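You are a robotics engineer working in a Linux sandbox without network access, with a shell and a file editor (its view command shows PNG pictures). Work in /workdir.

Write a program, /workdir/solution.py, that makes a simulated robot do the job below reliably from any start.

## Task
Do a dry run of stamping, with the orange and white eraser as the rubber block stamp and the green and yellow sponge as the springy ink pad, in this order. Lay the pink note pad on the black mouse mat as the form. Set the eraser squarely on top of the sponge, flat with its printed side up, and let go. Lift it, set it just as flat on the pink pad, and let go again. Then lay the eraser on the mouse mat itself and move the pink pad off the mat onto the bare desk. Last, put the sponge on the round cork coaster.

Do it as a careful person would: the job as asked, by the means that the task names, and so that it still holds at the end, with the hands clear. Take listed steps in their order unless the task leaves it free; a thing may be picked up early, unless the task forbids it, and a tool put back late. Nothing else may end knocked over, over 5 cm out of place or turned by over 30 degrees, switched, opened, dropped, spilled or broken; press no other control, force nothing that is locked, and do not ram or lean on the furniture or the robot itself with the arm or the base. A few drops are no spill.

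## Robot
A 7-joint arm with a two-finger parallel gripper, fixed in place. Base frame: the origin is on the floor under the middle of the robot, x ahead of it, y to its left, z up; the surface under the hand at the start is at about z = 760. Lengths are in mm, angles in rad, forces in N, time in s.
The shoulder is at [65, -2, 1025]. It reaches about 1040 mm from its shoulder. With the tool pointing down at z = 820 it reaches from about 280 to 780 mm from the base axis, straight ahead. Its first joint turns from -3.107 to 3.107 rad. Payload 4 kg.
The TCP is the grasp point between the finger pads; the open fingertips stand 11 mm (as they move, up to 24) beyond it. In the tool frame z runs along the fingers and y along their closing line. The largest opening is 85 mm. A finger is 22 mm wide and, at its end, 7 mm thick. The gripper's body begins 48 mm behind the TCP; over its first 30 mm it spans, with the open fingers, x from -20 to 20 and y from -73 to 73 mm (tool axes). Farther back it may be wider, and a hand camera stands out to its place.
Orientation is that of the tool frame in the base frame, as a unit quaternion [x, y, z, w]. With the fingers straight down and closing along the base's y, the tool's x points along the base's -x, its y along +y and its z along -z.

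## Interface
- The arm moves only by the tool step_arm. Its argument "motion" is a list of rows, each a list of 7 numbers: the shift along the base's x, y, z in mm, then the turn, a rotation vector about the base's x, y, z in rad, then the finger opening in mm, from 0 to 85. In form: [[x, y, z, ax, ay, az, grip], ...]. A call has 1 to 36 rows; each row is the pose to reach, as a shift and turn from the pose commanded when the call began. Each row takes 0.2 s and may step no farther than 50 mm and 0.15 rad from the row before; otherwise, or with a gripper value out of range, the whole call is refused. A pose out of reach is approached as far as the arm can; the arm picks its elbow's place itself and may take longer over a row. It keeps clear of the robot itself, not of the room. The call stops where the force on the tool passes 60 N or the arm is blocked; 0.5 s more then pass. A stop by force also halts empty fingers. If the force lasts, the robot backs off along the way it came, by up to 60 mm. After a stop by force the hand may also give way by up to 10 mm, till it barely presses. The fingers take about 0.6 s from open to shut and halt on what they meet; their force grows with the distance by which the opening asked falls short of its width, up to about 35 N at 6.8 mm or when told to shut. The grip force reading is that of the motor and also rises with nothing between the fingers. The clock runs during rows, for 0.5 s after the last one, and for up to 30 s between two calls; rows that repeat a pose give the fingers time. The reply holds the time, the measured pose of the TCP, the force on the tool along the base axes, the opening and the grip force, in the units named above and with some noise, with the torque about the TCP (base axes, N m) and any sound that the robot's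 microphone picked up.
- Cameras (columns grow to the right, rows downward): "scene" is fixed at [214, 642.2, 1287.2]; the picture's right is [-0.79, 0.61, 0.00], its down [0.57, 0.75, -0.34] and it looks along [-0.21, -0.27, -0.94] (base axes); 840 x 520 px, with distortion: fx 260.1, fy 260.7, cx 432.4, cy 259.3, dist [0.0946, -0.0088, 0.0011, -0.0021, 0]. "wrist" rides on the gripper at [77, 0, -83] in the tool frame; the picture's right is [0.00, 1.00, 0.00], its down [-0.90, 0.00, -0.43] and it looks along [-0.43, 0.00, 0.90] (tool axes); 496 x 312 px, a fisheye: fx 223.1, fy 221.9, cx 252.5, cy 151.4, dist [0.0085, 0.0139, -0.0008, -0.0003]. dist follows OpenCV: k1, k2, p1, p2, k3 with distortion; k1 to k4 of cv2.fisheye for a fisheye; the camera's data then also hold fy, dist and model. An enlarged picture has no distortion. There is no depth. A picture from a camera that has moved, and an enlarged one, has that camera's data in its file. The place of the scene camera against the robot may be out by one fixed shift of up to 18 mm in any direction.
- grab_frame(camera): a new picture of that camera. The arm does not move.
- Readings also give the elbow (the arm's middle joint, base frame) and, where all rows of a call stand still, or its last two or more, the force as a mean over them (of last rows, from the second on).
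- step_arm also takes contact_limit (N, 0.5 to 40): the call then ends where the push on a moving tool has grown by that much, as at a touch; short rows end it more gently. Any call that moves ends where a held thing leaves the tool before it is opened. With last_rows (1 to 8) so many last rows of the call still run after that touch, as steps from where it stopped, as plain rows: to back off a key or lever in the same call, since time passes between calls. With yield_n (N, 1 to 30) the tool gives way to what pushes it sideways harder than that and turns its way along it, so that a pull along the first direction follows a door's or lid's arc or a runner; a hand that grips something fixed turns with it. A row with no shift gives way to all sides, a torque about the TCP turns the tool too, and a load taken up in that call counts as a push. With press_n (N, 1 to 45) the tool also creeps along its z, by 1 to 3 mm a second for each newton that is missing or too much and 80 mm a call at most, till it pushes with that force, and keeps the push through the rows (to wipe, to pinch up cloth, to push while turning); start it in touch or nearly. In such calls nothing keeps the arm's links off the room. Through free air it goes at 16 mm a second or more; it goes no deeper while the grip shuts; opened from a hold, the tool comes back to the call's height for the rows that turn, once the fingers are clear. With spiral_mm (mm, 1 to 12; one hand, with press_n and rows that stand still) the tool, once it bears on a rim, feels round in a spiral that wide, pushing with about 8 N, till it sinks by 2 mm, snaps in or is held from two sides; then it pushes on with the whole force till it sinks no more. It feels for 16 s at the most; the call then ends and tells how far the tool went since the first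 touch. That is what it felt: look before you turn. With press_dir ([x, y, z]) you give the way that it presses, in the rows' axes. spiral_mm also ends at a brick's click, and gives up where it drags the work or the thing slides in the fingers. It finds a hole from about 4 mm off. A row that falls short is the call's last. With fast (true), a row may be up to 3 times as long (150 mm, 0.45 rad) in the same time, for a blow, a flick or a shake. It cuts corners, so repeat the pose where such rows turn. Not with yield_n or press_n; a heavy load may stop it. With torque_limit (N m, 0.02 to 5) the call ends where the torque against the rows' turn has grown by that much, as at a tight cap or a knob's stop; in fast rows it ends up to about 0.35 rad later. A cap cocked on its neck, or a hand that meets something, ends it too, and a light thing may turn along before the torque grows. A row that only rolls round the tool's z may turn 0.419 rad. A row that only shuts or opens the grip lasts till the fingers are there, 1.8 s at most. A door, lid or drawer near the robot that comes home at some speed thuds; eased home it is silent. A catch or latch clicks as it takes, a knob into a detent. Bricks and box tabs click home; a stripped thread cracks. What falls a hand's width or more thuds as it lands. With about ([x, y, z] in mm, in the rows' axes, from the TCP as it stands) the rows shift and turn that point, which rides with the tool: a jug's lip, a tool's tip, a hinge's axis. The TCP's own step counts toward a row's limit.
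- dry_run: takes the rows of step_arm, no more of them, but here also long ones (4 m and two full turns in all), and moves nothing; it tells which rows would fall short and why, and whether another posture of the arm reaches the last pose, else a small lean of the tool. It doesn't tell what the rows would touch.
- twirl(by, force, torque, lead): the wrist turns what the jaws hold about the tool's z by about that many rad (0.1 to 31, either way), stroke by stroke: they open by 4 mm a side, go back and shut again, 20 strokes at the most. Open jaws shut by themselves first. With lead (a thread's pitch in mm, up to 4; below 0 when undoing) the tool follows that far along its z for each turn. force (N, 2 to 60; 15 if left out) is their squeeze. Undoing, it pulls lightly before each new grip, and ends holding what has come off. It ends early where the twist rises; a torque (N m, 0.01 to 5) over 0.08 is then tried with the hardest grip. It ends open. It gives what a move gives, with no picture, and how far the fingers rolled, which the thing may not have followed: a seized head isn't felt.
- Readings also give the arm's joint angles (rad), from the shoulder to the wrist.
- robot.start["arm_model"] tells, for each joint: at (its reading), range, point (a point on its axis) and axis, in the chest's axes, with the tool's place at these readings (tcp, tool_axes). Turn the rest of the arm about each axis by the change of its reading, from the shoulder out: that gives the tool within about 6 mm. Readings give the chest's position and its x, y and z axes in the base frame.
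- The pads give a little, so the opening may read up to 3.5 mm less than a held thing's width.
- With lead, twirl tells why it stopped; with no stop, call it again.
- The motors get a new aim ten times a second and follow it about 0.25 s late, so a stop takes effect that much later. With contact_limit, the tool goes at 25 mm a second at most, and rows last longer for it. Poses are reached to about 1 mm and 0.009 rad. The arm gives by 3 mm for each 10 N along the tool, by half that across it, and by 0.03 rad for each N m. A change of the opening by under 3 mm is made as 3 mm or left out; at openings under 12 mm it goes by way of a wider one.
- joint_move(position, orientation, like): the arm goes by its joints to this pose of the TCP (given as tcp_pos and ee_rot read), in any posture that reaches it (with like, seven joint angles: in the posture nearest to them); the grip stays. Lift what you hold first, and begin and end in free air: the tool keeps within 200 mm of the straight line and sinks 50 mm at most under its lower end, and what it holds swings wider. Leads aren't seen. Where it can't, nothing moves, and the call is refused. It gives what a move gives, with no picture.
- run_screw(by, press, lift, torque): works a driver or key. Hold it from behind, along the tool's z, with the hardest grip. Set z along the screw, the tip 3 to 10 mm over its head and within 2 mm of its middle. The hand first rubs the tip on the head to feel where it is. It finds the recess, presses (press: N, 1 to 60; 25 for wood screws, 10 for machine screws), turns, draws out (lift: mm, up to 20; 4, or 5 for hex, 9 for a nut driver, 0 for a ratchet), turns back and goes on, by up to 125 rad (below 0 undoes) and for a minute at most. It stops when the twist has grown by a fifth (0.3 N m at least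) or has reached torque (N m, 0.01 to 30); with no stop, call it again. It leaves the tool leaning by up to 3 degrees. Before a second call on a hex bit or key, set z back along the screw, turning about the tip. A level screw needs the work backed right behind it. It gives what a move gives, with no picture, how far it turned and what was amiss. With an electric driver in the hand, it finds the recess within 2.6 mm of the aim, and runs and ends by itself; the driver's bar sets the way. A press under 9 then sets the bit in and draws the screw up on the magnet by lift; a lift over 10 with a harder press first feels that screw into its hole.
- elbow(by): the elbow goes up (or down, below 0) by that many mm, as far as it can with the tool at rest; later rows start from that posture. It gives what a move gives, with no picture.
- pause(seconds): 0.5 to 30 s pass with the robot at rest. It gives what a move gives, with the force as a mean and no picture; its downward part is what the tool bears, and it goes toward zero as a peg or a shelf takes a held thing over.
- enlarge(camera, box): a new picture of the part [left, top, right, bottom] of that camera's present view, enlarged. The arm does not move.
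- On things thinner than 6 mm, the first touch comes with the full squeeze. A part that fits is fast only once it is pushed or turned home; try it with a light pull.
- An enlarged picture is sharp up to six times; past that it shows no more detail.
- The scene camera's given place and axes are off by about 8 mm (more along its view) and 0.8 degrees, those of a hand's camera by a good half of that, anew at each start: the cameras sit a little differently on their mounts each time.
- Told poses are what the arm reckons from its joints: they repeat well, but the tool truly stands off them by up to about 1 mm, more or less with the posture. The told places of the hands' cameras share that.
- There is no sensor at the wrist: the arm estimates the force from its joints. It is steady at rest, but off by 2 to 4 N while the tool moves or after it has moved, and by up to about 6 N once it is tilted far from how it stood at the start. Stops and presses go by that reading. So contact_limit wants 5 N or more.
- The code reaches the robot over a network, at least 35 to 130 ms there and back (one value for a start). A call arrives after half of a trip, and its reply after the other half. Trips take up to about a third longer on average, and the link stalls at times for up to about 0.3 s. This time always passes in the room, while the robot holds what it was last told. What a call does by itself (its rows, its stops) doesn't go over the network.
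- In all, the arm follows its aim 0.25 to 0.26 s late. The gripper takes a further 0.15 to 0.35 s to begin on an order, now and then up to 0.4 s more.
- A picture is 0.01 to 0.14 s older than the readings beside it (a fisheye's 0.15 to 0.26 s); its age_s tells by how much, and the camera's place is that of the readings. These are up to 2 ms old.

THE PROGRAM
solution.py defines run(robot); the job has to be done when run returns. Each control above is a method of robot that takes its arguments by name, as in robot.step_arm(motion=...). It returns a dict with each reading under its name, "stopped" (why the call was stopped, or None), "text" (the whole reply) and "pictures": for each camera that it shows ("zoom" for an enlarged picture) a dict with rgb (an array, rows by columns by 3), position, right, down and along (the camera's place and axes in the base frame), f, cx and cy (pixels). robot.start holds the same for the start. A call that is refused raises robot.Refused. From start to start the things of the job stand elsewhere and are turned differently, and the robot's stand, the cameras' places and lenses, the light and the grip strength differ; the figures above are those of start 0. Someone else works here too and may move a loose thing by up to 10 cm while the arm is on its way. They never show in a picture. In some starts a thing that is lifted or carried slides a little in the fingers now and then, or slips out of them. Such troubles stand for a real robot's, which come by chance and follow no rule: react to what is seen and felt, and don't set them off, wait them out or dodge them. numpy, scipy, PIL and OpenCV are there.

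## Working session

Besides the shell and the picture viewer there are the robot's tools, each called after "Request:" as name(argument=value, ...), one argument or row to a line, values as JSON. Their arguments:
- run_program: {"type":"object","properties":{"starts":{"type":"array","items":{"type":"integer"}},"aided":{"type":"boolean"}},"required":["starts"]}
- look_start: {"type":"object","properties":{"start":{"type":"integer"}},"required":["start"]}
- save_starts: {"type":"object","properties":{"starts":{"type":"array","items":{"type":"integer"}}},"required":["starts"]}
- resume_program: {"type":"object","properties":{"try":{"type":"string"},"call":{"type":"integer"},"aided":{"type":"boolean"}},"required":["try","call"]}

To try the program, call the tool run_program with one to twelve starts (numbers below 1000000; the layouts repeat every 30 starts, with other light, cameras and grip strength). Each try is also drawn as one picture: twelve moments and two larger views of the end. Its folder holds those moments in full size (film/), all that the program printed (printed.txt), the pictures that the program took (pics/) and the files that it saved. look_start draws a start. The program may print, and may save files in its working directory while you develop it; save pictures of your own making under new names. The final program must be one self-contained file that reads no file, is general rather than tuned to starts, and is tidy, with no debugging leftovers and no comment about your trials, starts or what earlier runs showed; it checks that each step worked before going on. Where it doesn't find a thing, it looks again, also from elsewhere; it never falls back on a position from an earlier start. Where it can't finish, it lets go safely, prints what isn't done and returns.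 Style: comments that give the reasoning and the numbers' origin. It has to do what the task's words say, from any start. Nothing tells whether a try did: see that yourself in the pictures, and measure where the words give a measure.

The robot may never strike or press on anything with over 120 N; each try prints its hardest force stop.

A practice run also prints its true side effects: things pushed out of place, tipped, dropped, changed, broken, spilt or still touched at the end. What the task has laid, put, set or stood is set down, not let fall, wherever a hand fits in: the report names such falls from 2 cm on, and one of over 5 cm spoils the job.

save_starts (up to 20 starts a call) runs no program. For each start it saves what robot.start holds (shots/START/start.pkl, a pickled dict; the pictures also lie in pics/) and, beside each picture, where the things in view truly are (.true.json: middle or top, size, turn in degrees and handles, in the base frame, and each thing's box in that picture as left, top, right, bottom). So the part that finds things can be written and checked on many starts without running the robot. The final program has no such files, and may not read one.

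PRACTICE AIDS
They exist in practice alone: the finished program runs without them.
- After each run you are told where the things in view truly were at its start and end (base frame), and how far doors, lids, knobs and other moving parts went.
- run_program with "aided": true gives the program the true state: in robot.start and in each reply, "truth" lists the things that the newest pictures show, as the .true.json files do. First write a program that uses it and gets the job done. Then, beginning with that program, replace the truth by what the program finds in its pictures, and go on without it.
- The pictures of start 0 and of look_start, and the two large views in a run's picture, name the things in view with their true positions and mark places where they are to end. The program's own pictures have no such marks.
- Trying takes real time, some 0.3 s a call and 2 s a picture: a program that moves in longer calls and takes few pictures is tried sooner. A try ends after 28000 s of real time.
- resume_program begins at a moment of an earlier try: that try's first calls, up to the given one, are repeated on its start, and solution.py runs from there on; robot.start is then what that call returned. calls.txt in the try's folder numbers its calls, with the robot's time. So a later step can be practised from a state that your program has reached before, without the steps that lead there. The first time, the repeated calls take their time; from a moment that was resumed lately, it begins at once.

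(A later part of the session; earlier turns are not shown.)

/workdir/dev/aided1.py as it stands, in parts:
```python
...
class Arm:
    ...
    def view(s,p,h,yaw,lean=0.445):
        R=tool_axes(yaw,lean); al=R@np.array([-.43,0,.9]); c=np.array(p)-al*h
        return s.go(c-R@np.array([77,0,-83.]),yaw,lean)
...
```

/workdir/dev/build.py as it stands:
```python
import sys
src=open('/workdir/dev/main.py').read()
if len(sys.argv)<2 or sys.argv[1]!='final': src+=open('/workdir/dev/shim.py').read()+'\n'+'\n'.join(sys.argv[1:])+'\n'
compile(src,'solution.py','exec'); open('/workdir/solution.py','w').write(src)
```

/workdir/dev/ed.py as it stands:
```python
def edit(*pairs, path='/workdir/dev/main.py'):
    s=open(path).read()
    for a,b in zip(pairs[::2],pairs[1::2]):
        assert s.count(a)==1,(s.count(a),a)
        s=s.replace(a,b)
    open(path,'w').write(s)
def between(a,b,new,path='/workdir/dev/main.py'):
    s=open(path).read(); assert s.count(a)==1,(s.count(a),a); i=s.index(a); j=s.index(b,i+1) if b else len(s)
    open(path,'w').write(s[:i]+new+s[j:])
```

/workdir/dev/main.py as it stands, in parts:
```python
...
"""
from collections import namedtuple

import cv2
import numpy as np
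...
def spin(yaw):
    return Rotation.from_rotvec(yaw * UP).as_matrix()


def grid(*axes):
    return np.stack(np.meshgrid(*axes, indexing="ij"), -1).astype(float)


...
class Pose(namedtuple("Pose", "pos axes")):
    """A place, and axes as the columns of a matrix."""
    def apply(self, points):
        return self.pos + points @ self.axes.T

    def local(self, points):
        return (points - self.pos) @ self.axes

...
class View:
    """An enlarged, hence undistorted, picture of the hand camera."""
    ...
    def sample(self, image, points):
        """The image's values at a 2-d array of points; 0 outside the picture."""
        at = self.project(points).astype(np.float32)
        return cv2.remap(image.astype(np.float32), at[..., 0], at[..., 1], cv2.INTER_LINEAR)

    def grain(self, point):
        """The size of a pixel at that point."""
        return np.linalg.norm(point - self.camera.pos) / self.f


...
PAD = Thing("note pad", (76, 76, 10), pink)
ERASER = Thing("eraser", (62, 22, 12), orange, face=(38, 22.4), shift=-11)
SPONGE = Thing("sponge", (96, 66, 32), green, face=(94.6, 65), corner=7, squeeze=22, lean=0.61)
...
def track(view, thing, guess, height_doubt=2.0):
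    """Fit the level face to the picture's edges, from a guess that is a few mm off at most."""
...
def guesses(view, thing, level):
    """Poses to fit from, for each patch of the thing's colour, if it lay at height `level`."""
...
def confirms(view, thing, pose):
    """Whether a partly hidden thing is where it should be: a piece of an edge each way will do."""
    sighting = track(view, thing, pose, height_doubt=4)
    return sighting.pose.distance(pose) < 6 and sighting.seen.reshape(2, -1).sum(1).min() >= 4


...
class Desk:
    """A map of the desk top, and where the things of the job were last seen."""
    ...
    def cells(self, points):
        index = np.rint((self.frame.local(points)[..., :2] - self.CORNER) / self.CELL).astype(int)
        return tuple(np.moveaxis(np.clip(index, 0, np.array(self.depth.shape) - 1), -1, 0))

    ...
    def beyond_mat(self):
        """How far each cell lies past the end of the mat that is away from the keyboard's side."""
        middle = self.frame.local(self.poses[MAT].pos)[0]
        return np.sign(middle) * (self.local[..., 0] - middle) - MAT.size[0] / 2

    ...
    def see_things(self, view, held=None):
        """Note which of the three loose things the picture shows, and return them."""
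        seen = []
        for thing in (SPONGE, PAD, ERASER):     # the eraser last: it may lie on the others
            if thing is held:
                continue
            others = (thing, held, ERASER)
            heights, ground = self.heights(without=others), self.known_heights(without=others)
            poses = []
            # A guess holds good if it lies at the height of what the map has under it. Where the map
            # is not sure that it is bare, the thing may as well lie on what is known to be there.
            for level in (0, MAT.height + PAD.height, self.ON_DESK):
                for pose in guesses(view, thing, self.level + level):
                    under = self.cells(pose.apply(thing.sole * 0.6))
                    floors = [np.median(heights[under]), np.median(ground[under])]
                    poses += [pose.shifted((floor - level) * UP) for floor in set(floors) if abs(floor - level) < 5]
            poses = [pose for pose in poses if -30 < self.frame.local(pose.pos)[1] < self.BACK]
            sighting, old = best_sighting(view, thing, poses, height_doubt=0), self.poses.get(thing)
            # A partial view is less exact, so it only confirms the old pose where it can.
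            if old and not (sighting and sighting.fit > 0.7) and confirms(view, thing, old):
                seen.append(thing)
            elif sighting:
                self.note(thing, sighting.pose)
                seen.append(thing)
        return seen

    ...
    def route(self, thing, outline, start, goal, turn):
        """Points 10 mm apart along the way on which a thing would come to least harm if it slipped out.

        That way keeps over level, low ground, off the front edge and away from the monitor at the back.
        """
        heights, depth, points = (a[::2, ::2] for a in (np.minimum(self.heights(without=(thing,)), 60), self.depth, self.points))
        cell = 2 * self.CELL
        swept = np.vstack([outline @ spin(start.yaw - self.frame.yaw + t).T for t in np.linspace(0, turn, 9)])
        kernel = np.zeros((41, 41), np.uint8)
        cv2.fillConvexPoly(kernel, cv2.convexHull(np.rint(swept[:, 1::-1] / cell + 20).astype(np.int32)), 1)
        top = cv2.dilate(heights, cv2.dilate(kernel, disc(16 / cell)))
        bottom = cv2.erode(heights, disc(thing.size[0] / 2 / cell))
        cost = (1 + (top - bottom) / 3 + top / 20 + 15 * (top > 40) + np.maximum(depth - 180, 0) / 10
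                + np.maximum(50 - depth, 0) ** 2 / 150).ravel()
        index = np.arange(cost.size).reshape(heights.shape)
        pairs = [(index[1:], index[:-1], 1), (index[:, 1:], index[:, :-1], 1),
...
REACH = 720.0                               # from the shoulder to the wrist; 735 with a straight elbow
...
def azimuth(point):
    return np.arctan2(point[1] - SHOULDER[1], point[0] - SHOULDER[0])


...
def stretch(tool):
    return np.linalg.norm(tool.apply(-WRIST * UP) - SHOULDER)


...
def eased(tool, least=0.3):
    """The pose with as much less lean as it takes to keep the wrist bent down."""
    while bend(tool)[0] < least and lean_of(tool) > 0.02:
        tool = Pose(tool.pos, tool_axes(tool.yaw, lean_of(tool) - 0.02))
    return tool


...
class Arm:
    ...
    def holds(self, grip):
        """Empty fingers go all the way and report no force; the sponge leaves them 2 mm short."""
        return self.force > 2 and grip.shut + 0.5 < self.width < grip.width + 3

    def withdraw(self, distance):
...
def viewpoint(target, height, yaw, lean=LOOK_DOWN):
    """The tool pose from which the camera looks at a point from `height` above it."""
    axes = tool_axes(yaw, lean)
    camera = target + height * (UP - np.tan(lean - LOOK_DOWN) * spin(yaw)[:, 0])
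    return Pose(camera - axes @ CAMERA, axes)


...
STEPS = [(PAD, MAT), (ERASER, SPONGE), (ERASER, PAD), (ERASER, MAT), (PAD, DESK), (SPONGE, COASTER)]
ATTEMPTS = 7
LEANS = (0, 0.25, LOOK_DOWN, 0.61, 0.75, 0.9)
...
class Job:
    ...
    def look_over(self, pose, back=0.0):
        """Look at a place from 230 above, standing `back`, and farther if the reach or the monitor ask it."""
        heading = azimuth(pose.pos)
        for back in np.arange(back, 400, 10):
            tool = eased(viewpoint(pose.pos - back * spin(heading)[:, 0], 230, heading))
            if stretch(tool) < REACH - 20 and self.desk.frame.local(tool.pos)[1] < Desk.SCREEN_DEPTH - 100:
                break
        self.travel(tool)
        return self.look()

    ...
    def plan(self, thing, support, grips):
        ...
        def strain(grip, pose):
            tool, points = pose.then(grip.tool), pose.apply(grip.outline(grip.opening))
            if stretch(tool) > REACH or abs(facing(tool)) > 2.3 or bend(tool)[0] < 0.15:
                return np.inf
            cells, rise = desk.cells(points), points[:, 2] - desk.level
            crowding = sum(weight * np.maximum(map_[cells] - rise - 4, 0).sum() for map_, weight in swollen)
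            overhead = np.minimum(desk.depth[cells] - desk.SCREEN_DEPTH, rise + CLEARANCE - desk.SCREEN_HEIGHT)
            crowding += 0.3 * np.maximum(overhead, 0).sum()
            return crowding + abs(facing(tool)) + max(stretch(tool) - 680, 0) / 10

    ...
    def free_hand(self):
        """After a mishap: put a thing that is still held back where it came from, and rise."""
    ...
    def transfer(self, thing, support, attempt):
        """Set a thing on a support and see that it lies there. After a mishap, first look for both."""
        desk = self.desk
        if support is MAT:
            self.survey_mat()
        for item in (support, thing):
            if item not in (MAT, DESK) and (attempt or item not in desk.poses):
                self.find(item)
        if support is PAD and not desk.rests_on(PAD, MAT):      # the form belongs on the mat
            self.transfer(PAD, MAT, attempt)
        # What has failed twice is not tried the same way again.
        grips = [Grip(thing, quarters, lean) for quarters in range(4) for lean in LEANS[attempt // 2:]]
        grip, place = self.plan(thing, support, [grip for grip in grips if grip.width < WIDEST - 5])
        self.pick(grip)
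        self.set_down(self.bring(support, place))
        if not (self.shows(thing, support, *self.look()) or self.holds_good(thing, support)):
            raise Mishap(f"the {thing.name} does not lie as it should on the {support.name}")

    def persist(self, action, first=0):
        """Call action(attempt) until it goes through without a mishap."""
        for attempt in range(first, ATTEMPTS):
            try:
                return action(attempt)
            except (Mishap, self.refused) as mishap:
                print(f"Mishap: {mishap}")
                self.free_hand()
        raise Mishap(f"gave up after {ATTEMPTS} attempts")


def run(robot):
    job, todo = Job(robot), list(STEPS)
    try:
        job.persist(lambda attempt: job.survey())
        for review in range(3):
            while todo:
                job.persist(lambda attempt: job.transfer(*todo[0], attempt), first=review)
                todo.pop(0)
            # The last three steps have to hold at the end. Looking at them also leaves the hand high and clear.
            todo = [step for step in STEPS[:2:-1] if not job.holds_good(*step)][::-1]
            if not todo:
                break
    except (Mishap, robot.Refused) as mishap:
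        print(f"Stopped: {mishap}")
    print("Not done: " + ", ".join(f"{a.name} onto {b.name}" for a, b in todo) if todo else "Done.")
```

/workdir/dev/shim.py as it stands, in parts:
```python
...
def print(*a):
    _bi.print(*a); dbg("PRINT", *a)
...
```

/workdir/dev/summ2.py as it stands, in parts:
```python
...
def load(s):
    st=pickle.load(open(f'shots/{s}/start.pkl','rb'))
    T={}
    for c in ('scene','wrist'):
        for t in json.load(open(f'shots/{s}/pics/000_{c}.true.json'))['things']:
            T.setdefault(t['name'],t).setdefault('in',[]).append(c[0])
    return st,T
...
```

```bash
cd /workdir; cat > dev/t12.py <<'E'
import pickle,numpy as np
rows=pickle.load(open('dev/er.pkl','rb'))
np.set_printoptions(precision=2,suppress=True,linewidth=200)
best={}
for r in rows:
    k=(r[0],r[1],r[3]<45)
    if k not in best or r[4]>best[k][4]: best[k]=r
T=np.array([r[3:] for k,r in best.items() if k[2] and r[3]<15],float); F=[r for k,r in best.items() if not k[2]]
def feat(R): return np.column_stack([R[:,1],R[:,2],R[:,3],R[:,4],R[:,5],R[:,2]-R[:,4],R[:,5]-R[:,3],R[:,2]-R[:,7],R[:,6],R[:,9]])
print(len(T),'fit slr slb whr whb dr db sl-wood logb grain');print(np.percentile(feat(T),[0,1,2,5,10,50,95,100],axis=0))
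f=feat(T); keys=[k for k,r in best.items() if k[2] and r[3]<15]
for k,x in zip(keys,f):
    if x[5]<0.27 or x[6]<0.2: print(k[:2],x)
print('false',len(F))
for r in F:
    x=feat(np.array([r[3:]],float))[0]
    if x[5]>0.18: print(r[:2],r[3],x)
E
python3 dev/t12.py
```

```text
313 fit slr slb whr whb dr db sl-wood logb grain
[[ 0.5   0.44 -1.23 -0.01 -0.23  0.39  0.12  0.25 -6.16  0.33]
 [ 0.52  0.45 -1.19  0.   -0.19  0.4   0.22  0.25  0.37  0.35]
 [ 0.59  0.5  -1.06  0.   -0.18  0.44  0.24  0.29  0.41  0.38]
 [ 0.79  0.53 -1.01  0.01 -0.17  0.46  0.31  0.33  0.67  0.39]
 [ 0.89  0.57 -0.95  0.04 -0.14  0.51  0.47  0.36  0.89  0.47]
 [ 1.    0.66 -0.82  0.07 -0.09  0.59  0.73  0.44  1.33  0.72]
 [ 1.    0.71 -0.38  0.1  -0.03  0.64  0.88  0.5   1.66  2.77]
 [ 1.    0.78 -0.21  0.15  0.01  0.66  1.04  0.55  2.26  4.02]]
('010_start17', 49) [ 1.    0.65 -0.22  0.04 -0.09  0.6   0.12  0.44  0.78  2.33]
('010_start9', 18) [ 1.    0.61 -0.23  0.08 -0.06  0.53  0.17  0.38  0.82  0.5 ]
('010_start9', 22) [ 1.    0.61 -0.23  0.09 -0.05  0.53  0.18  0.38  0.84  0.5 ]
false 15
('007_start2', 7) 689 [ 0.48  0.56 -0.08  0.16 -0.14  0.4  -0.06  0.34  0.64  1.95]
('007_start9', 6) 663 [ 0.67  0.54 -0.02  0.11  0.06  0.43  0.08  0.31  0.58  2.75]
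('008_start1', 7) 463 [ 0.56  0.42 -0.52  0.09 -0.2   0.33  0.32  0.21  0.18  1.69]
('008_start6', 6) 1323 [0.69 0.66 0.07 0.47 0.14 0.19 0.07 0.49 0.42 4.02]
('009_start9', 7) 662 [ 0.7   0.56 -0.01  0.11  0.07  0.45  0.08  0.33  0.54  2.74]
('009_start9', 9) 1205 [ 0.52  0.78  0.04  0.46 -0.2   0.32 -0.24  0.55  0.48  2.56]
('010_start17', 59) 2532 [ 0.52  0.41 -0.57  0.19 -0.49  0.22  0.08  0.21  1.12  2.47]
('010_start9', 7) 666 [ 0.53  0.59  0.07  0.18 -0.37  0.42 -0.44  0.36  0.41  2.75]
('011_start9', 7) 658 [ 0.66  0.55 -0.01  0.11  0.06  0.44  0.06  0.32  0.52  2.73]
('012_start13', 29) 270 [ 0.62  0.56 -0.03  0.33 -0.17  0.23 -0.14  0.27 -1.27  1.45]
```

```bash
cd /workdir; python3 - <<'E'
import sys; sys.path.insert(0,'dev')
from ed import *
between('''        patch = Pose(np.r_[middle, level + thing.height], spin(yaw))
''','''def confirms(''','''        # A patch of the wrong size is partly hidden or takes in a side: one of its corners is true.
        shifts = grid(*([-m / 2, m / 2] if abs(m) > 5 else [0] for m in missing), [0]).reshape(-1, 3)
        for turn in (0, np.pi) if thing is ERASER else (0,):        # its white end may be on either side
            patch = Pose(np.r_[middle, level + thing.height], spin(yaw + turn))
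            yield from (Pose(patch.apply(shift - thing.middle), patch.axes) for shift in shifts)


def has_white_end(view, pose):
    """Whether bare rubber shows beside the sleeve: in any light it is less red by 0.4, and bluer."""
    patch = grid(np.linspace(-7, 7, 8), np.linspace(-8, 8, 5), [0]).reshape(-1, 3) + ERASER.middle
    both = pose.apply(np.array([patch, patch + [ERASER.size[0] / 2, 0, 0]]))
    red, blue = (np.diff(np.median(view.sample(ratio, both), axis=1))[0] for ratio in (view.red, view.blue))
    return red < -0.35 and blue > 0.1


def best_sighting(view, thing, poses, height_doubt=2.0):
    """The best fit from these poses, or None if not even two sides' worth of edge is there."""
    sightings = [track(view, thing, pose, height_doubt) for pose in poses]
    good = [s for s in sightings if s.fit > 0.45 and (thing is not ERASER or has_white_end(view, s.pose))]
    return max(good, key=lambda s: s.fit, default=None)


''')
E
cat > dev/t13.py <<'E'
import pickle,glob,sys,numpy as np
sys.path.insert(0,'dev')
from main import *
from multiprocessing import Pool
N={PAD:'sticky notes',SPONGE:'sponge',ERASER:'eraser'}
def one(run):
    rows=[]
    try: L=pickle.load(open(run+'/log.pkl','rb'))
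    except Exception: return rows
    if not isinstance(L,list) or not L or not isinstance(L[0],dict) or 'mount' not in L[0]: return rows
    T={}
    for i,l in enumerate(L):
        for t in l.get('truth') or []: T[t['name']]=t
        if l.get('frame') is None: continue
        v=View(l['pic'],l['mount']); fr=Pose(*l['frame'])
        for th in N:
          if l.get('held')==th.name or N[th] not in T: continue
          c=np.array(T[N[th]]['centre']); best={}
          for lev in (0,13,33):
            for g in guesses(v,th,fr.pos[2]+lev):
              if not -30<fr.local(g.pos)[1]<420: continue
              s=best_sighting(v,th,[g],0)
              if not s: continue
              d=np.linalg.norm((s.pose.pos-c)[:2]); k=d<60
              if s.fit>best.get(k,(0,))[0]: best[k]=(s.fit,d,fr.local(s.pose.pos)[:2].round(),v.grain(s.pose.pos))
          for k,b in best.items(): rows.append((run[5:],i,th.name,k)+b)
    return rows
if __name__=='__main__':
    rows=sum(Pool(2).map(one,sorted(glob.glob(sys.argv[1]))),[])
    for th in N:
        f=[r[4] for r in rows if r[2]==th.name and r[3]]; print(th.name,len(f),np.percentile(f,[1,5,10,25,50]).round(2))
    for r in rows:
        if not r[3]: print(r[0],r[1],r[2],round(r[4],2),round(r[5]),r[6],round(r[7],1))
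E
time OMP_NUM_THREADS=1 python3 dev/t13.py 'runs/0*' | tail -50
```

```text
note pad 366 [0.47 0.48 0.5  0.64 0.98]
sponge 279 [0.45 0.48 0.53 0.6  0.83]
eraser 320 [0.5  0.69 0.81 0.97 1.  ]
007_start9 6 eraser 0.66 575 [455. -13.] 4.7
007_start9 7 sponge 0.52 69 [255. 214.] 2.1
007_start9 9 eraser 0.88 65 [-58.  51.] 2.2
008_start11 7 sponge 0.45 72 [256. 219.] 2.2
009_start9 7 eraser 0.67 580 [459. -14.] 4.7
009_start9 8 sponge 0.5 65 [260. 216.] 2.2
010_start9 8 sponge 0.5 65 [259. 216.] 2.2
011_start22 26 eraser 0.59 340 [618. 111.] 2.6
011_start9 7 eraser 0.56 545 [425.  -9.] 4.4
011_start9 8 sponge 0.55 66 [259. 216.] 2.2
012_start13 9 eraser 0.48 413 [-58. 415.] 2.9
real	2m23.747s
user	4m2.485s
sys	0m1.365s
```

```bash
cd /workdir; cat > dev/t14.py <<'E'
import pickle,glob,sys,numpy as np
sys.path.insert(0,'dev')
from main import *
for run in sorted(glob.glob('runs/0*')):
    try: L=pickle.load(open(run+'/log.pkl','rb'))
    except Exception: continue
    if not isinstance(L,list) or not L or not isinstance(L[0],dict) or 'mount' not in L[0]: continue
    out=[]
    for i,l in enumerate(L):
        if l.get('frame') is None or 'survey_mat' not in l['name']: continue
        v=View(l['pic'],l['mount']); fr=Pose(*l['frame'])
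        s=best_sighting(v,SPONGE,guesses(v,SPONGE,fr.pos[2]+3),0)
        out.append(s and round(s.fit,2))
    print(run[5:],out,end='; ')
E
python3 dev/t14.py
```

```text
007_start2 [np.float64(0.92), np.float64(0.66)]; 007_start9 [np.float64(0.97), np.float64(0.98)]; 008_start1 [np.float64(0.97), np.float64(1.0)]; 008_start11 [np.float64(0.92), np.float64(1.0)]; 008_start13 []; 008_start17 []; 008_start19 [np.float64(0.89), np.float64(0.98)]; 008_start22 [np.float64(1.0), np.float64(0.84)]; 008_start25 [np.float64(0.86), np.float64(0.97)]; 008_start4 [np.float64(0.89), np.float64(1.0)]; 008_start6 [np.float64(0.83), np.float64(1.0)]; 009_start17 [np.float64(0.92)]; 009_start2 [np.float64(0.95)]; 009_start9 [np.float64(0.94)]; 010_start17 [np.float64(0.89), np.float64(0.88)]; 010_start2 [np.float64(0.8), np.float64(0.83)]; 010_start9 [np.float64(0.77), np.float64(0.83), np.float64(0.83), np.float64(0.81), np.float64(0.81), np.float64(0.88), np.float64(0.91)]; 011_start16 [np.float64(0.83), np.float64(0.81)]; 011_start17 [np.float64(0.91), np.float64(0.92)]; 011_start20 [np.float64(0.94), np.float64(0.83)]; 011_start22 [np.float64(0.92), np.float64(0.98), np.float64(0.92)]; 011_start9 [np.float64(0.94), np.float64(0.92)]; 012_start13 [np.float64(0.92), np.float64(0.94)]; 012_start20 [np.float64(0.91), np.float64(0.86)]; 012_start22 [np.float64(0.88), np.float64(0.86)]; 012_start5 [np.float64(0.97), np.float64(0.75)]; 
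```

```bash
cd /workdir; python3 - <<'E'
import glob,re
import numpy as np
rows=[]
for f in glob.glob('runs/01*/out.txt')+glob.glob('runs/00[789]*/out.txt'):
    for l in open(f):
        m=re.search(r' w=([\d.]+) f=([-\d.]+)',l)
        if m: rows.append((float(m[1]),float(m[2]),f[5:16]))
W=np.array([r[:2] for r in rows])
for lo,hi in ((14,16),(19,21),(21,24),(37,39),(43,44.4),(44.4,50),(68,70),(74,77),(81,86)):
    k=(W[:,0]>=lo)&(W[:,0]<hi)
    if k.any(): print(lo,hi,k.sum(),'w',W[k,0].min(),W[k,0].max(),'f',W[k,1].min(),W[k,1].max())
E
python3 - <<'E'
import sys; sys.path.insert(0,'/workdir/dev')
from ed import *
edit('''            # A partial view is less exact, so it only confirms the old pose where it can.
            if old and not (sighting and sighting.fit > 0.7) and confirms(view, thing, old):
                seen.append(thing)
            elif sighting:
''','''            # A partial view is less exact, so it only confirms the old pose where it can. Farther from
            # that than anybody would move the thing, it is taken for a chance likeness.
            whole = sighting and sighting.fit > 0.7
            if old and not whole and confirms(view, thing, old):
                seen.append(thing)
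            elif whole or (sighting and old and sighting.pose.distance(old) < 150):
''',
'max(stretch(tool) - 680, 0) / 10','max(stretch(tool) - 680, 0) / 5',
'LEANS[attempt // 2:]','LEANS[attempt // 2 % 3:]',
'ATTEMPTS = 7','ATTEMPTS = 8',
'''        """Look at a place from 230 above, standing `back`, and farther if the reach or the monitor ask it."""
        heading = azimuth(pose.pos)
        for back in np.arange(back, 400, 10):
            tool = eased(viewpoint(pose.pos - back * spin(heading)[:, 0], 230, heading))
            if stretch(tool) < REACH - 20 and self.desk.frame.local(tool.pos)[1] < Desk.SCREEN_DEPTH - 100:
                break
''','''        """Look at a place from 230 above, standing `back`, and farther if reach, monitor or computer ask it."""
        desk, heading = self.desk, azimuth(pose.pos)
        for distance in np.arange(back, 400, 10):
            tool = eased(viewpoint(pose.pos - distance * spin(heading)[:, 0], 230, heading))
            cell = desk.cells(tool.pos)
            if (stretch(tool) < REACH - 20 and desk.depth[cell] < desk.SCREEN_DEPTH - 100
                    and desk.beyond_mat()[cell] < -70):
                break
''',
'''            try:
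                return action(attempt)
            except (Mishap, self.refused) as mishap:
                print(f"Mishap: {mishap}")
                self.free_hand()
''','''            try:
                if attempt > first:
                    self.free_hand()
                return action(attempt)
            except (Mishap, self.refused) as mishap:
                print(f"Mishap: {mishap}")
''',
'''        print(f"Stopped: {mishap}")
''','''        print(f"Stopped: {mishap}")
        with suppress(Mishap, robot.Refused):
            job.free_hand()
''',
'from collections import namedtuple\n','from collections import namedtuple\nfrom contextlib import suppress\n',
'''        heights, depth, points = (a[::2, ::2] for a in (np.minimum(self.heights(without=(thing,)), 60), self.depth, self.points))
        cell = 2 * self.CELL
''','''        cell, depth, points = 2 * self.CELL, self.depth[::2, ::2], self.points[::2, ::2]
        heights = np.minimum(self.heights(without=(thing,)), 60)[::2, ::2]
''')
E
awk 'length>120{print FILENAME": "FNR": "length}' dev/main.py
```

```text
14 16 1 w 14.8 14.8 f 0.1 0.1
19 21 75 w 19.5 20.4 f 0.0 0.5
21 24 250 w 22.0 22.4 f 18.1 26.3
37 39 336 w 37.5 38.4 f 0.0 0.3
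44.4 50 78 w 45.2 47.1 f 4.4 7.5
68 70 3 w 68.9 69.6 f 0.0 0.1
74 77 127 w 75.9 76.0 f 18.5 26.8
81 86 664 w 81.9 85.3 f 0.0 0.3
```

```bash
cd /workdir; python3 - <<'E'
import sys; sys.path.insert(0,'/workdir/dev')
from ed import *
edit('''        """Empty fingers go all the way and report no force; the sponge leaves them 2 mm short."""
        return self.force > 2 and grip.shut + 0.5 < self.width < grip.width + 3
''','''        """Empty fingers stop at the opening asked and report under 1 N; the soft sponge gives 4 N or more."""
        return self.force > 2 and self.width < grip.width + 3
''')
E
python3 dev/build.py
```

```text
(no output)
```

Request:
run_program(
  starts=[30,31,33,34,36,37,38,40,41,42,44,45],
  aided=true,
)

```text
start 30: the program ran to its end; ended at 363 s after 232 calls; force stops 0; side effects: none; picture: runs/013_start30/film.png
truly, at the start (base frame, mm): sticky notes middle [315.0, 385.0, 765.0], turned -45.0 degrees; mouse mat middle [575.0, 304.0, 761.0], turned -46.0 degrees; eraser middle [244.0, 437.0, 766.0], turned -136.0 degrees; sponge middle [665.0, 311.0, 779.0]; plywood desk top [565.0, 495.0, 760.0], turned -45.0 degrees; coaster middle [127.0, 839.0, 763.0], turned 56.0 degrees; menu key middle [277.0, 513.0, 785.0], slid to -0.0 (shut 0.0, open 4.0); second ctrl key middle [294.0, 496.0, 785.0], slid to -0.0 (shut 0.0, open 4.0); fn key middle [260.0, 529.0, 785.0], slid to -0.0 (shut 0.0, open 4.0); left key middle [313.0, 478.0, 785.0], slid to -0.0 (shut 0.0, open 4.0); second alt key middle [243.0, 546.0, 785.0], slid to -0.0 (shut 0.0, open 4.0); second shift key middle [297.0, 520.0, 786.0], slid to -0.0 (shut 0.0, open 4.0); down key middle [327.0, 464.0, 785.0], slid to -0.0 (shut 0.0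, open 4.0); slash key middle [272.0, 545.0, 786.0], slid to -0.0 (shut 0.0, open 4.0); dot key middle [258.0, 558.0, 786.0], slid to -0.0 (shut 0.0, open 4.0); right key middle [340.0, 451.0, 785.0], slid to -0.0 (shut 0.0, open 4.0)
truly, at the end (base frame, mm): sticky notes middle [318.0, 384.0, 765.0], turned -45.0 degrees; mouse mat middle [576.0, 304.0, 761.0], turned -46.0 degrees; eraser middle [598.0, 274.0, 769.0], turned -44.0 degrees; sponge middle [133.0, 841.0, 782.0]; plywood desk top [565.0, 495.0, 760.0], turned -45.0 degrees; coaster middle [127.0, 839.0, 763.0], turned 56.0 degrees; right mouse button middle [529.0, 345.0, 789.0], slid to -0.0 (shut 0.0, open 1.0); scroll wheel middle [518.0, 355.0, 786.0], turned to -0.0 degrees (shut 0.0, open 360.0); computer mouse middle [498.0, 329.0, 783.0], turned -45.0 degrees; left mouse button middle [507.0, 364.0, 789.0], slid to -0.0 (shut 0.0, open 1.0); forward thumb button middle [481.0, 359.0, 784.0], slid to -0.0 (shut 0.0, open 1.0); number pad enter key middle [405.0, 401.0, 786.0], slid to -0.0 (shut 0.0, open 4.0); number pad plus key middle [431.0, 428.0, 788.0], slid to -0.0 (shut 0.0, open 4.0); number pad minus key middle [451.0, 449.0, 790.0], slid to -0.0 (shut 0.0, open 4.0); lock key middle [468.0, 466.0, 791.0], slid to -0.0 (shut 0.0, open 4.0); number pad three key middle [398.0, 421.0, 786.0], slid to -0.0 (shut 0.0, open 4.0)
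truly, parts that move: menu key slides from 0 (shut) to 4 (open) mm: -0 at the start, -0 to -0 on the way, -0 at the end; second ctrl key slides from 0 (shut) to 4 (open) mm: -0 at the start, -0 to -0 on the way, -0 at the end; fn key slides from 0 (shut) to 4 (open) mm: -0 at the start, -0 to -0 on the way, -0 at the end; left key slides from 0 (shut) to 4 (open) mm: -0 at the start, -0 to -0 on the way, -0 at the end; second alt key slides from 0 (shut) to 4 (open) mm: -0 at the start, -0 to -0 on the way, -0 at the end; second shift key slides from 0 (shut) to 4 (open) mm: -0 at the start, -0 to -0 on the way, -0 at the end; down key slides from 0 (shut) to 4 (open) mm: -0 at the start, -0 to -0 on the way, -0 at the end; slash key slides from 0 (shut) to 4 (open) mm: -0 at the start, -0 to -0 on the way, -0 at the end
Mishap: the eraser is no longer where it was
Mishap: the eraser does not lie as it should on the note pad
Mishap: the eraser does not lie as it should on the note pad
Mishap: the eraser is no longer where it was
Mishap: the eraser does not lie as it should on the note pad
Mishap: the eraser is no longer where it was
Mishap: the eraser is no longer where it was
Done.

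start 31: the program ran to its end; ended at 282 s after 150 calls; force stops 0; side effects: none; picture: runs/013_start31/film.png
truly, at the start (base frame, mm): sticky notes middle [211.0, 400.0, 765.0], turned 38.0 degrees; mouse mat middle [540.0, 268.0, 761.0], turned -46.0 degrees; eraser middle [133.0, 472.0, 766.0], turned 163.0 degrees; sponge middle [629.0, 276.0, 779.0]; plywood desk top [530.0, 460.0, 760.0], turned -45.0 degrees; coaster middle [194.0, 852.0, 763.0], turned 82.0 degrees; alt key middle [106.0, 611.0, 785.0], slid to -0.0 (shut 0.0, open 4.0); sys key middle [89.0, 627.0, 785.0], slid to -0.0 (shut 0.0, open 4.0); ctrl key middle [72.0, 644.0, 785.0], slid to -0.0 (shut 0.0, open 4.0); space key middle [157.0, 561.0, 785.0], slid to -0.0 (shut 0.0, open 4.0); x key middle [128.0, 616.0, 786.0], slid to -0.0 (shut 0.0, open 4.0); z key middle [114.0, 629.0, 786.0], slid to -0.0 (shut 0.0, open 4.0); c key middle [141.0, 602.0, 786.0], slid to -0.0 (shut 0.0, open 4.0); v key middle [155.0, 589.0, 786.0], slid to -0.0 (shut 0.0, open 4.0); shift key middle [92.0, 651.0, 786.0], slid to -0.0 (shut 0.0, open 4.0); b key middle [169.0, 576.0, 786.0], slid to -0.0 (shut 0.0, open 4.0)
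truly, at the end (base frame, mm): sticky notes middle [284.0, 348.0, 765.0], turned -45.0 degrees; mouse mat middle [540.0, 268.0, 761.0], turned -46.0 degrees; eraser middle [564.0, 238.0, 769.0], turned -45.0 degrees; sponge middle [194.0, 854.0, 782.0]; plywood desk top [530.0, 460.0, 760.0], turned -45.0 degrees; coaster middle [194.0, 852.0, 763.0], turned 82.0 degrees; right mouse button middle [494.0, 309.0, 789.0], slid to -0.0 (shut 0.0, open 1.0); scroll wheel middle [483.0, 319.0, 786.0], turned to -0.0 degrees (shut 0.0, open 360.0); computer mouse middle [462.0, 294.0, 783.0], turned -45.0 degrees; left mouse button middle [471.0, 329.0, 789.0], slid to -0.0 (shut 0.0, open 1.0); forward thumb button middle [446.0, 323.0, 784.0], slid to -0.0 (shut 0.0, open 1.0); number pad plus key middle [396.0, 393.0, 788.0], slid to -0.0 (shut 0.0, open 4.0); number pad enter key middle [369.0, 366.0, 786.0], slid to -0.0 (shut 0.0, open 4.0); number pad minus key middle [416.0, 413.0, 790.0], slid to -0.0 (shut 0.0, open 4.0); lock key middle [433.0, 430.0, 791.0], slid to -0.0 (shut 0.0, open 4.0); number pad six key middle [376.0, 399.0, 787.0], slid to -0.0 (shut 0.0, open 4.0)
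truly, parts that move: alt key slides from 0 (shut) to 4 (open) mm: -0 at the start, -0 to -0 on the way, -0 at the end; sys key slides from 0 (shut) to 4 (open) mm: -0 at the start, -0 to -0 on the way, -0 at the end; ctrl key slides from 0 (shut) to 4 (open) mm: -0 at the start, -0 to -0 on the way, -0 at the end; space key slides from 0 (shut) to 4 (open) mm: -0 at the start, -0 to -0 on the way, -0 at the end; x key slides from 0 (shut) to 4 (open) mm: -0 at the start, -0 to -0 on the way, -0 at the end; z key slides from 0 (shut) to 4 (open) mm: -0 at the start, -0 to -0 on the way, -0 at the end; c key slides from 0 (shut) to 4 (open) mm: -0 at the start, -0 to -0 on the way, -0 at the end; v key slides from 0 (shut) to 4 (open) mm: -0 at the start, -0 to -0 on the way, -0 at the end
Mishap: the eraser is no longer where it was
Mishap: the eraser is no longer where it was
Mishap: the note pad is no longer where it was
Done.

start 33: the program ran to its end; ended at 249 s after 151 calls; force stops 0; side effects: none; picture: runs/013_start33/film.png
truly, at the start (base frame, mm): sticky notes middle [350.0, 350.0, 765.0], turned -45.0 degrees; mouse mat middle [611.0, 268.0, 761.0], turned -46.0 degrees; eraser middle [198.0, 481.0, 766.0], turned -75.0 degrees; sponge middle [700.0, 276.0, 779.0]; plywood desk top [601.0, 460.0, 760.0], turned -45.0 degrees; coaster middle [103.0, 750.0, 763.0], turned -48.0 degrees; menu key middle [313.0, 477.0, 785.0], slid to -0.0 (shut 0.0, open 4.0); fn key middle [296.0, 494.0, 785.0], slid to -0.0 (shut 0.0, open 4.0); second ctrl key middle [330.0, 461.0, 785.0], slid to -0.0 (shut 0.0, open 4.0); second alt key middle [279.0, 511.0, 785.0], slid to -0.0 (shut 0.0, open 4.0); left key middle [348.0, 442.0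, 785.0], slid to -0.0 (shut 0.0, open 4.0); slash key middle [307.0, 509.0, 786.0], slid to -0.0 (shut 0.0, open 4.0); second shift key middle [333.0, 484.0, 786.0], slid to -0.0 (shut 0.0, open 4.0); dot key middle [294.0, 523.0, 786.0], slid to -0.0 (shut 0.0, open 4.0); down key middle [362.0, 429.0, 785.0], slid to -0.0 (shut 0.0, open 4.0); comma key middle [280.0, 536.0, 786.0], slid to -0.0 (shut 0.0, open 4.0)
truly, at the end (base frame, mm): sticky notes middle [353.0, 348.0, 765.0], turned -45.0 degrees; mouse mat middle [611.0, 268.0, 761.0], turned -46.0 degrees; eraser middle [628.0, 239.0, 769.0], turned 136.0 degrees; sponge middle [109.0, 749.0, 782.0]; plywood desk top [601.0, 460.0, 760.0], turned -45.0 degrees; coaster middle [103.0, 750.0, 763.0], turned -48.0 degrees; right mouse button middle [565.0, 309.0, 789.0], slid to -0.0 (shut 0.0, open 1.0); scroll wheel middle [553.0, 319.0, 786.0], turned to -0.0 degrees (shut 0.0, open 360.0); computer mouse middle [533.0, 294.0, 783.0], turned -45.0 degrees; left mouse button middle [542.0, 329.0, 789.0], slid to -0.0 (shut 0.0, open 1.0); back thumb button middle [506.0, 311.0, 784.0], slid to -0.0 (shut 0.0, open 1.0); forward thumb button middle [517.0, 323.0, 784.0], slid to -0.0 (shut 0.0, open 1.0); number pad enter key middle [440.0, 366.0, 786.0], slid to -0.0 (shut 0.0, open 4.0); number pad plus key middle [467.0, 393.0, 788.0], slid to -0.0 (shut 0.0, open 4.0); number pad minus key middle [487.0, 413.0, 790.0], slid to -0.0 (shut 0.0, open 4.0); lock key middle [504.0, 430.0, 791.0], slid to -0.0 (shut 0.0, open 4.0)
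truly, parts that move: menu key slides from 0 (shut) to 4 (open) mm: -0 at the start, -0 to -0 on the way, -0 at the end; fn key slides from 0 (shut) to 4 (open) mm: -0 at the start, -0 to -0 on the way, -0 at the end; second ctrl key slides from 0 (shut) to 4 (open) mm: -0 at the start, -0 to -0 on the way, -0 at the end; second alt key slides from 0 (shut) to 4 (open) mm: -0 at the start, -0 to -0 on the way, -0 at the end; left key slides from 0 (shut) to 4 (open) mm: -0 at the start, -0 to -0 on the way, -0 at the end; slash key slides from 0 (shut) to 4 (open) mm: -0 at the start, -0 to -0 on the way, -0 at the end; second shift key slides from 0 (shut) to 4 (open) mm: -0 at the start, -0 to -0 on the way, -0 at the end; dot key slides from 0 (shut) to 4 (open) mm: -0 at the start, -0 to -0 on the way, -0 at the end
Mishap: the eraser does not lie as it should on the sponge
Done.

start 34: the program ran to its end; ended at 368 s after 232 calls; force stops 0; side effects: none; picture: runs/013_start34/film.png
truly, at the start (base frame, mm): sticky notes middle [279.0, 421.0, 765.0], turned -45.0 degrees; mouse mat middle [540.0, 339.0, 761.0], turned -46.0 degrees; eraser middle [191.0, 502.0, 766.0], turned -45.0 degrees; sponge middle [629.0, 347.0, 779.0]; plywood desk top [530.0, 531.0, 760.0], turned -45.0 degrees; coaster middle [95.0, 872.0, 763.0], turned 148.0 degrees; number pad dot key middle [349.0, 443.0, 785.0], slid to -0.0 (shut 0.0, open 4.0); number pad enter key middle [369.0, 436.0, 786.0], slid to -0.0 (shut 0.0, open 4.0); number pad zero key middle [329.0, 463.0, 785.0], slid to -0.0 (shut 0.0, open 4.0); number pad three key middle [362.0, 456.0, 786.0], slid to -0.0 (shut 0.0, open 4.0); number pad two key middle [349.0, 470.0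, 786.0], slid to -0.0 (shut 0.0, open 4.0); right key middle [305.0, 486.0, 785.0], slid to -0.0 (shut 0.0, open 4.0); number pad one key middle [335.0, 483.0, 786.0], slid to -0.0 (shut 0.0, open 4.0); number pad six key middle [376.0, 470.0, 787.0], slid to -0.0 (shut 0.0, open 4.0); number pad five key middle [362.0, 483.0, 787.0], slid to -0.0 (shut 0.0, open 4.0); down key middle [291.0, 500.0, 785.0], slid to -0.0 (shut 0.0, open 4.0)
truly, at the end (base frame, mm): sticky notes middle [284.0, 418.0, 765.0], turned -45.0 degrees; mouse mat middle [540.0, 339.0, 761.0], turned -46.0 degrees; eraser middle [566.0, 306.0, 769.0], turned -45.0 degrees; sponge middle [99.0, 869.0, 782.0]; plywood desk top [530.0, 531.0, 760.0], turned -45.0 degrees; coaster middle [95.0, 871.0, 763.0], turned 148.0 degrees; right mouse button middle [494.0, 380.0, 789.0], slid to -0.0 (shut 0.0, open 1.0); scroll wheel middle [483.0, 390.0, 786.0], turned to -0.0 degrees (shut 0.0, open 360.0); computer mouse middle [462.0, 365.0, 783.0], turned -45.0 degrees; left mouse button middle [471.0, 400.0, 789.0], slid to -0.0 (shut 0.0, open 1.0); forward thumb button middle [446.0, 394.0, 784.0], slid to -0.0 (shut 0.0, open 1.0); number pad plus key middle [396.0, 464.0, 788.0], slid to -0.0 (shut 0.0, open 4.0); number pad enter key middle [369.0, 436.0, 786.0], slid to -0.0 (shut 0.0, open 4.0); number pad minus key middle [416.0, 484.0, 790.0], slid to -0.0 (shut 0.0, open 4.0); computer glass door middle [764.0, 296.0, 996.0], turned to 0.0 degrees (shut 0.0, open 48.0); lock key middle [433.0, 501.0, 791.0], slid to -0.0 (shut 0.0, open 4.0)
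truly, parts that move: number pad dot key slides from 0 (shut) to 4 (open) mm: -0 at the start, -0 to -0 on the way, -0 at the end; number pad enter key slides from 0 (shut) to 4 (open) mm: -0 at the start, -0 to -0 on the way, -0 at the end; number pad zero key slides from 0 (shut) to 4 (open) mm: -0 at the start, -0 to -0 on the way, -0 at the end; number pad three key slides from 0 (shut) to 4 (open) mm: -0 at the start, -0 to -0 on the way, -0 at the end; number pad two key slides from 0 (shut) to 4 (open) mm: -0 at the start, -0 to -0 on the way, -0 at the end; right key slides from 0 (shut) to 4 (open) mm: -0 at the start, -0 to -0 on the way, -0 at the end; number pad one key slides from 0 (shut) to 4 (open) mm: -0 at the start, -0 to -0 on the way, -0 at the end; number pad six key slides from 0 (shut) to 4 (open) mm: -0 at the start, -0 to -0 on the way, -0 at the end
Mishap: the eraser is no longer where it was
Mishap: the eraser is no longer where it was
Mishap: the eraser does not lie as it should on the note pad
Mishap: the eraser does not lie as it should on the note pad
Mishap: the eraser does not lie as it should on the note pad
Mishap: the eraser is no longer where it was
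Done.

start 36: the program ran to its end; ended at 212 s after 110 calls; force stops 0; side effects: none; picture: runs/013_start36/film.png
truly, at the start (base frame, mm): sticky notes middle [350.0, 421.0, 765.0], turned -45.0 degrees; mouse mat middle [611.0, 339.0, 761.0], turned -46.0 degrees; eraser middle [81.0, 656.0, 766.0], turned -53.0 degrees; sponge middle [700.0, 346.0, 779.0]; plywood desk top [601.0, 530.0, 760.0], turned -45.0 degrees; coaster middle [95.0, 781.0, 763.0], turned -45.0 degrees; computer mouse middle [533.0, 364.0, 783.0], turned -45.0 degrees; right mouse button middle [565.0, 380.0, 789.0], slid to -0.0 (shut 0.0, open 1.0); scroll wheel middle [553.0, 390.0, 786.0], turned to -0.0 degrees (shut 0.0, open 360.0); left mouse button middle [542.0, 400.0, 789.0], slid to -0.0 (shut 0.0, open 1.0); number pad enter key middle [440.0, 436.0, 786.0], slid to -0.0 (shut 0.0, open 4.0); number pad dot key middle [420.0, 443.0, 785.0], slid to -0.0 (shut 0.0, open 4.0); number pad three key middle [433.0, 456.0, 786.0], slid to -0.0 (shut 0.0, open 4.0); computer glass door middle [834.0, 295.0, 996.0], turned to 0.0 degrees (shut 0.0, open 48.0); number pad plus key middle [467.0, 463.0, 788.0], slid to -0.0 (shut 0.0, open 4.0); number pad six key middle [447.0, 470.0, 787.0], slid to -0.0 (shut 0.0, open 4.0)
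truly, at the end (base frame, mm): sticky notes middle [578.0, 256.0, 768.0], turned -45.0 degrees; mouse mat middle [611.0, 339.0, 761.0], turned -46.0 degrees; eraser middle [81.0, 657.0, 766.0], turned -53.0 degrees; sponge middle [700.0, 346.0, 779.0]; plywood desk top [601.0, 530.0, 760.0], turned -45.0 degrees; coaster middle [95.0, 781.0, 763.0], turned -45.0 degrees; ctrl key middle [143.0, 715.0, 785.0], slid to -0.0 (shut 0.0, open 4.0); sys key middle [160.0, 698.0, 785.0], slid to -0.0 (shut 0.0, open 4.0); shift key middle [163.0, 722.0, 786.0], slid to -0.0 (shut 0.0, open 4.0); alt key middle [177.0, 681.0, 785.0], slid to -0.0 (shut 0.0, open 4.0); z key middle [185.0, 700.0, 786.0], slid to -0.0 (shut 0.0, open 4.0); caps key middle [173.0, 738.0, 787.0], slid to -0.0 (shut 0.0, open 4.0); x key middle [199.0, 686.0, 786.0], slid to -0.0 (shut 0.0, open 4.0); a key middle [192.0, 720.0, 787.0], slid to -0.0 (shut 0.0, open 4.0); s key middle [205.0, 707.0, 787.0], slid to -0.0 (shut 0.0, open 4.0); tab key middle [185.0, 754.0, 788.0], slid to -0.0 (shut 0.0, open 4.0)
truly, parts that move: right mouse button slides from 0 (shut) to 1 (open) mm: -0 at the start, -0 to -0 on the way, -0 at the end; scroll wheel turns from 0 (shut) to 360 (open) degrees: -0 at the start, -0 to -0 on the way, -0 at the end; left mouse button slides from 0 (shut) to 1 (open) mm: -0 at the start, -0 to -0 on the way, -0 at the end; number pad enter key slides from 0 (shut) to 4 (open) mm: -0 at the start, -0 to -0 on the way, -0 at the end; number pad dot key slides from 0 (shut) to 4 (open) mm: -0 at the start, -0 to -0 on the way, -0 at the end; number pad three key slides from 0 (shut) to 4 (open) mm: -0 at the start, -0 to -0 on the way, -0 at the end; computer glass door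 turns from 0 (shut) to 48 (open) degrees: 0 at the start, 0 to 0 on the way, 0 at the end; number pad plus key slides from 0 (shut) to 4 (open) mm: -0 at the start, -0 to -0 on the way, -0 at the end
Mishap: the fingers met something beside the eraser
Mishap: the fingers met something beside the eraser
Mishap: the fingers met something beside the eraser
Mishap: the fingers met something beside the eraser
Mishap: the hand cannot bring the eraser to the sponge
Mishap: the hand cannot bring the eraser to the sponge
Mishap: the fingers met something beside the eraser
Mishap: the fingers met something beside the eraser
Stopped: gave up after 8 attempts
Not done: eraser onto sponge, eraser onto note pad, eraser onto mouse mat, note pad onto bare desk, sponge onto coaster

start 37: the program ran to its end; ended at 237 s after 148 calls; force stops 0; side effects: key sys was pressed out of turn; picture: runs/013_start37/film.png
truly, at the start (base frame, mm): sticky notes middle [279.0, 421.0, 765.0], turned -45.0 degrees; mouse mat middle [540.0, 339.0, 761.0], turned -46.0 degrees; eraser middle [41.0, 655.0, 766.0], turned -130.0 degrees; sponge middle [629.0, 347.0, 779.0]; plywood desk top [530.0, 531.0, 760.0], turned -45.0 degrees; coaster middle [60.0, 839.0, 763.0], turned 64.0 degrees; second ctrl key middle [259.0, 531.0, 785.0], slid to -0.0 (shut 0.0, open 4.0); left key middle [278.0, 513.0, 785.0], slid to -0.0 (shut 0.0, open 4.0); menu key middle [242.0, 548.0, 785.0], slid to -0.0 (shut 0.0, open 4.0); down key middle [291.0, 500.0, 785.0], slid to -0.0 (shut 0.0, open 4.0); fn key middle [225.0, 565.0, 785.0], slid to -0.0 (shut 0.0, open 4.0); right key middle [305.0, 486.0, 785.0], slid to -0.0 (shut 0.0, open 4.0); second shift key middle [262.0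, 555.0, 786.0], slid to -0.0 (shut 0.0, open 4.0); second alt key middle [208.0, 581.0, 785.0], slid to -0.0 (shut 0.0, open 4.0); up key middle [305.0, 513.0, 786.0], slid to -0.0 (shut 0.0, open 4.0); slash key middle [237.0, 580.0, 786.0], slid to -0.0 (shut 0.0, open 4.0)
truly, at the end (base frame, mm): sticky notes middle [508.0, 252.0, 768.0], turned -45.0 degrees; mouse mat middle [540.0, 339.0, 761.0], turned -46.0 degrees; eraser middle [509.0, 253.0, 779.0], turned -135.0 degrees; sponge middle [630.0, 349.0, 779.0]; plywood desk top [530.0, 531.0, 760.0], turned -45.0 degrees; coaster middle [60.0, 839.0, 763.0], turned 64.0 degrees; right mouse button middle [494.0, 380.0, 789.0], slid to -0.0 (shut 0.0, open 1.0); computer mouse middle [462.0, 365.0, 783.0], turned -45.0 degrees; scroll wheel middle [483.0, 390.0, 786.0], turned to -0.0 degrees (shut 0.0, open 360.0); left mouse button middle [471.0, 400.0, 789.0], slid to -0.0 (shut 0.0, open 1.0); forward thumb button middle [446.0, 394.0, 784.0], slid to -0.0 (shut 0.0, open 1.0); number pad enter key middle [369.0, 436.0, 786.0], slid to -0.0 (shut 0.0, open 4.0); computer glass door middle [764.0, 296.0, 996.0], turned to 0.0 degrees (shut 0.0, open 48.0); number pad plus key middle [396.0, 464.0, 788.0], slid to -0.0 (shut 0.0, open 4.0); number pad minus key middle [416.0, 484.0, 790.0], slid to -0.0 (shut 0.0, open 4.0); number pad dot key middle [349.0, 443.0, 785.0], slid to -0.0 (shut 0.0, open 4.0)
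truly, parts that move: second ctrl key slides from 0 (shut) to 4 (open) mm: -0 at the start, -0 to -0 on the way, -0 at the end; left key slides from 0 (shut) to 4 (open) mm: -0 at the start, -0 to -0 on the way, -0 at the end; menu key slides from 0 (shut) to 4 (open) mm: -0 at the start, -0 to -0 on the way, -0 at the end; down key slides from 0 (shut) to 4 (open) mm: -0 at the start, -0 to -0 on the way, -0 at the end; fn key slides from 0 (shut) to 4 (open) mm: -0 at the start, -0 to -0 on the way, -0 at the end; right key slides from 0 (shut) to 4 (open) mm: -0 at the start, -0 to -0 on the way, -0 at the end; second shift key slides from 0 (shut) to 4 (open) mm: -0 at the start, -0 to -0 on the way, -0 at the end; second alt key slides from 0 (shut) to 4 (open) mm: -0 at the start, -0 to -0 on the way, -0 at the end
Mishap: the fingers met something beside the eraser
Mishap: the eraser does not lie as it should on the note pad
Mishap: the eraser is no longer where it was
Mishap: the eraser is no longer where it was
Mishap: the eraser is no longer where it was
Mishap: the fingers met something beside the eraser
Mishap: the fingers met something beside the eraser
Mishap: the eraser is no longer where it was
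Mishap: the eraser is no longer where it was
Stopped: gave up after 8 attempts
Not done: eraser onto note pad, eraser onto mouse mat, note pad onto bare desk, sponge onto coaster

start 38: the program ran to its end; ended at 316 s after 202 calls; force stops 0; side effects: none; picture: runs/013_start38/film.png
truly, at the start (base frame, mm): sticky notes middle [350.0, 350.0, 765.0], turned -45.0 degrees; mouse mat middle [611.0, 268.0, 761.0], turned -46.0 degrees; eraser middle [178.0, 513.0, 766.0], turned 48.0 degrees; sponge middle [700.0, 276.0, 779.0]; plywood desk top [601.0, 460.0, 760.0], turned -45.0 degrees; coaster middle [127.0, 762.0, 763.0], turned -53.0 degrees; right key middle [376.0, 415.0, 785.0], slid to -0.0 (shut 0.0, open 4.0); down key middle [362.0, 429.0, 785.0], slid to -0.0 (shut 0.0, open 4.0); number pad zero key middle [400.0, 392.0, 785.0], slid to -0.0 (shut 0.0, open 4.0); number pad one key middle [406.0, 412.0, 786.0], slid to -0.0 (shut 0.0, open 4.0); up key middle [375.0, 442.0, 786.0], slid to -0.0 (shut 0.0, open 4.0); left key middle [349.0, 442.0, 785.0], slid to -0.0 (shut 0.0, open 4.0); number pad two key middle [420.0, 399.0, 786.0], slid to -0.0 (shut 0.0, open 4.0); number pad four key middle [419.0, 426.0, 787.0], slid to -0.0 (shut 0.0, open 4.0); number pad dot key middle [420.0, 372.0, 785.0], slid to -0.0 (shut 0.0, open 4.0); number pad five key middle [433.0, 413.0, 787.0], slid to -0.0 (shut 0.0, open 4.0)
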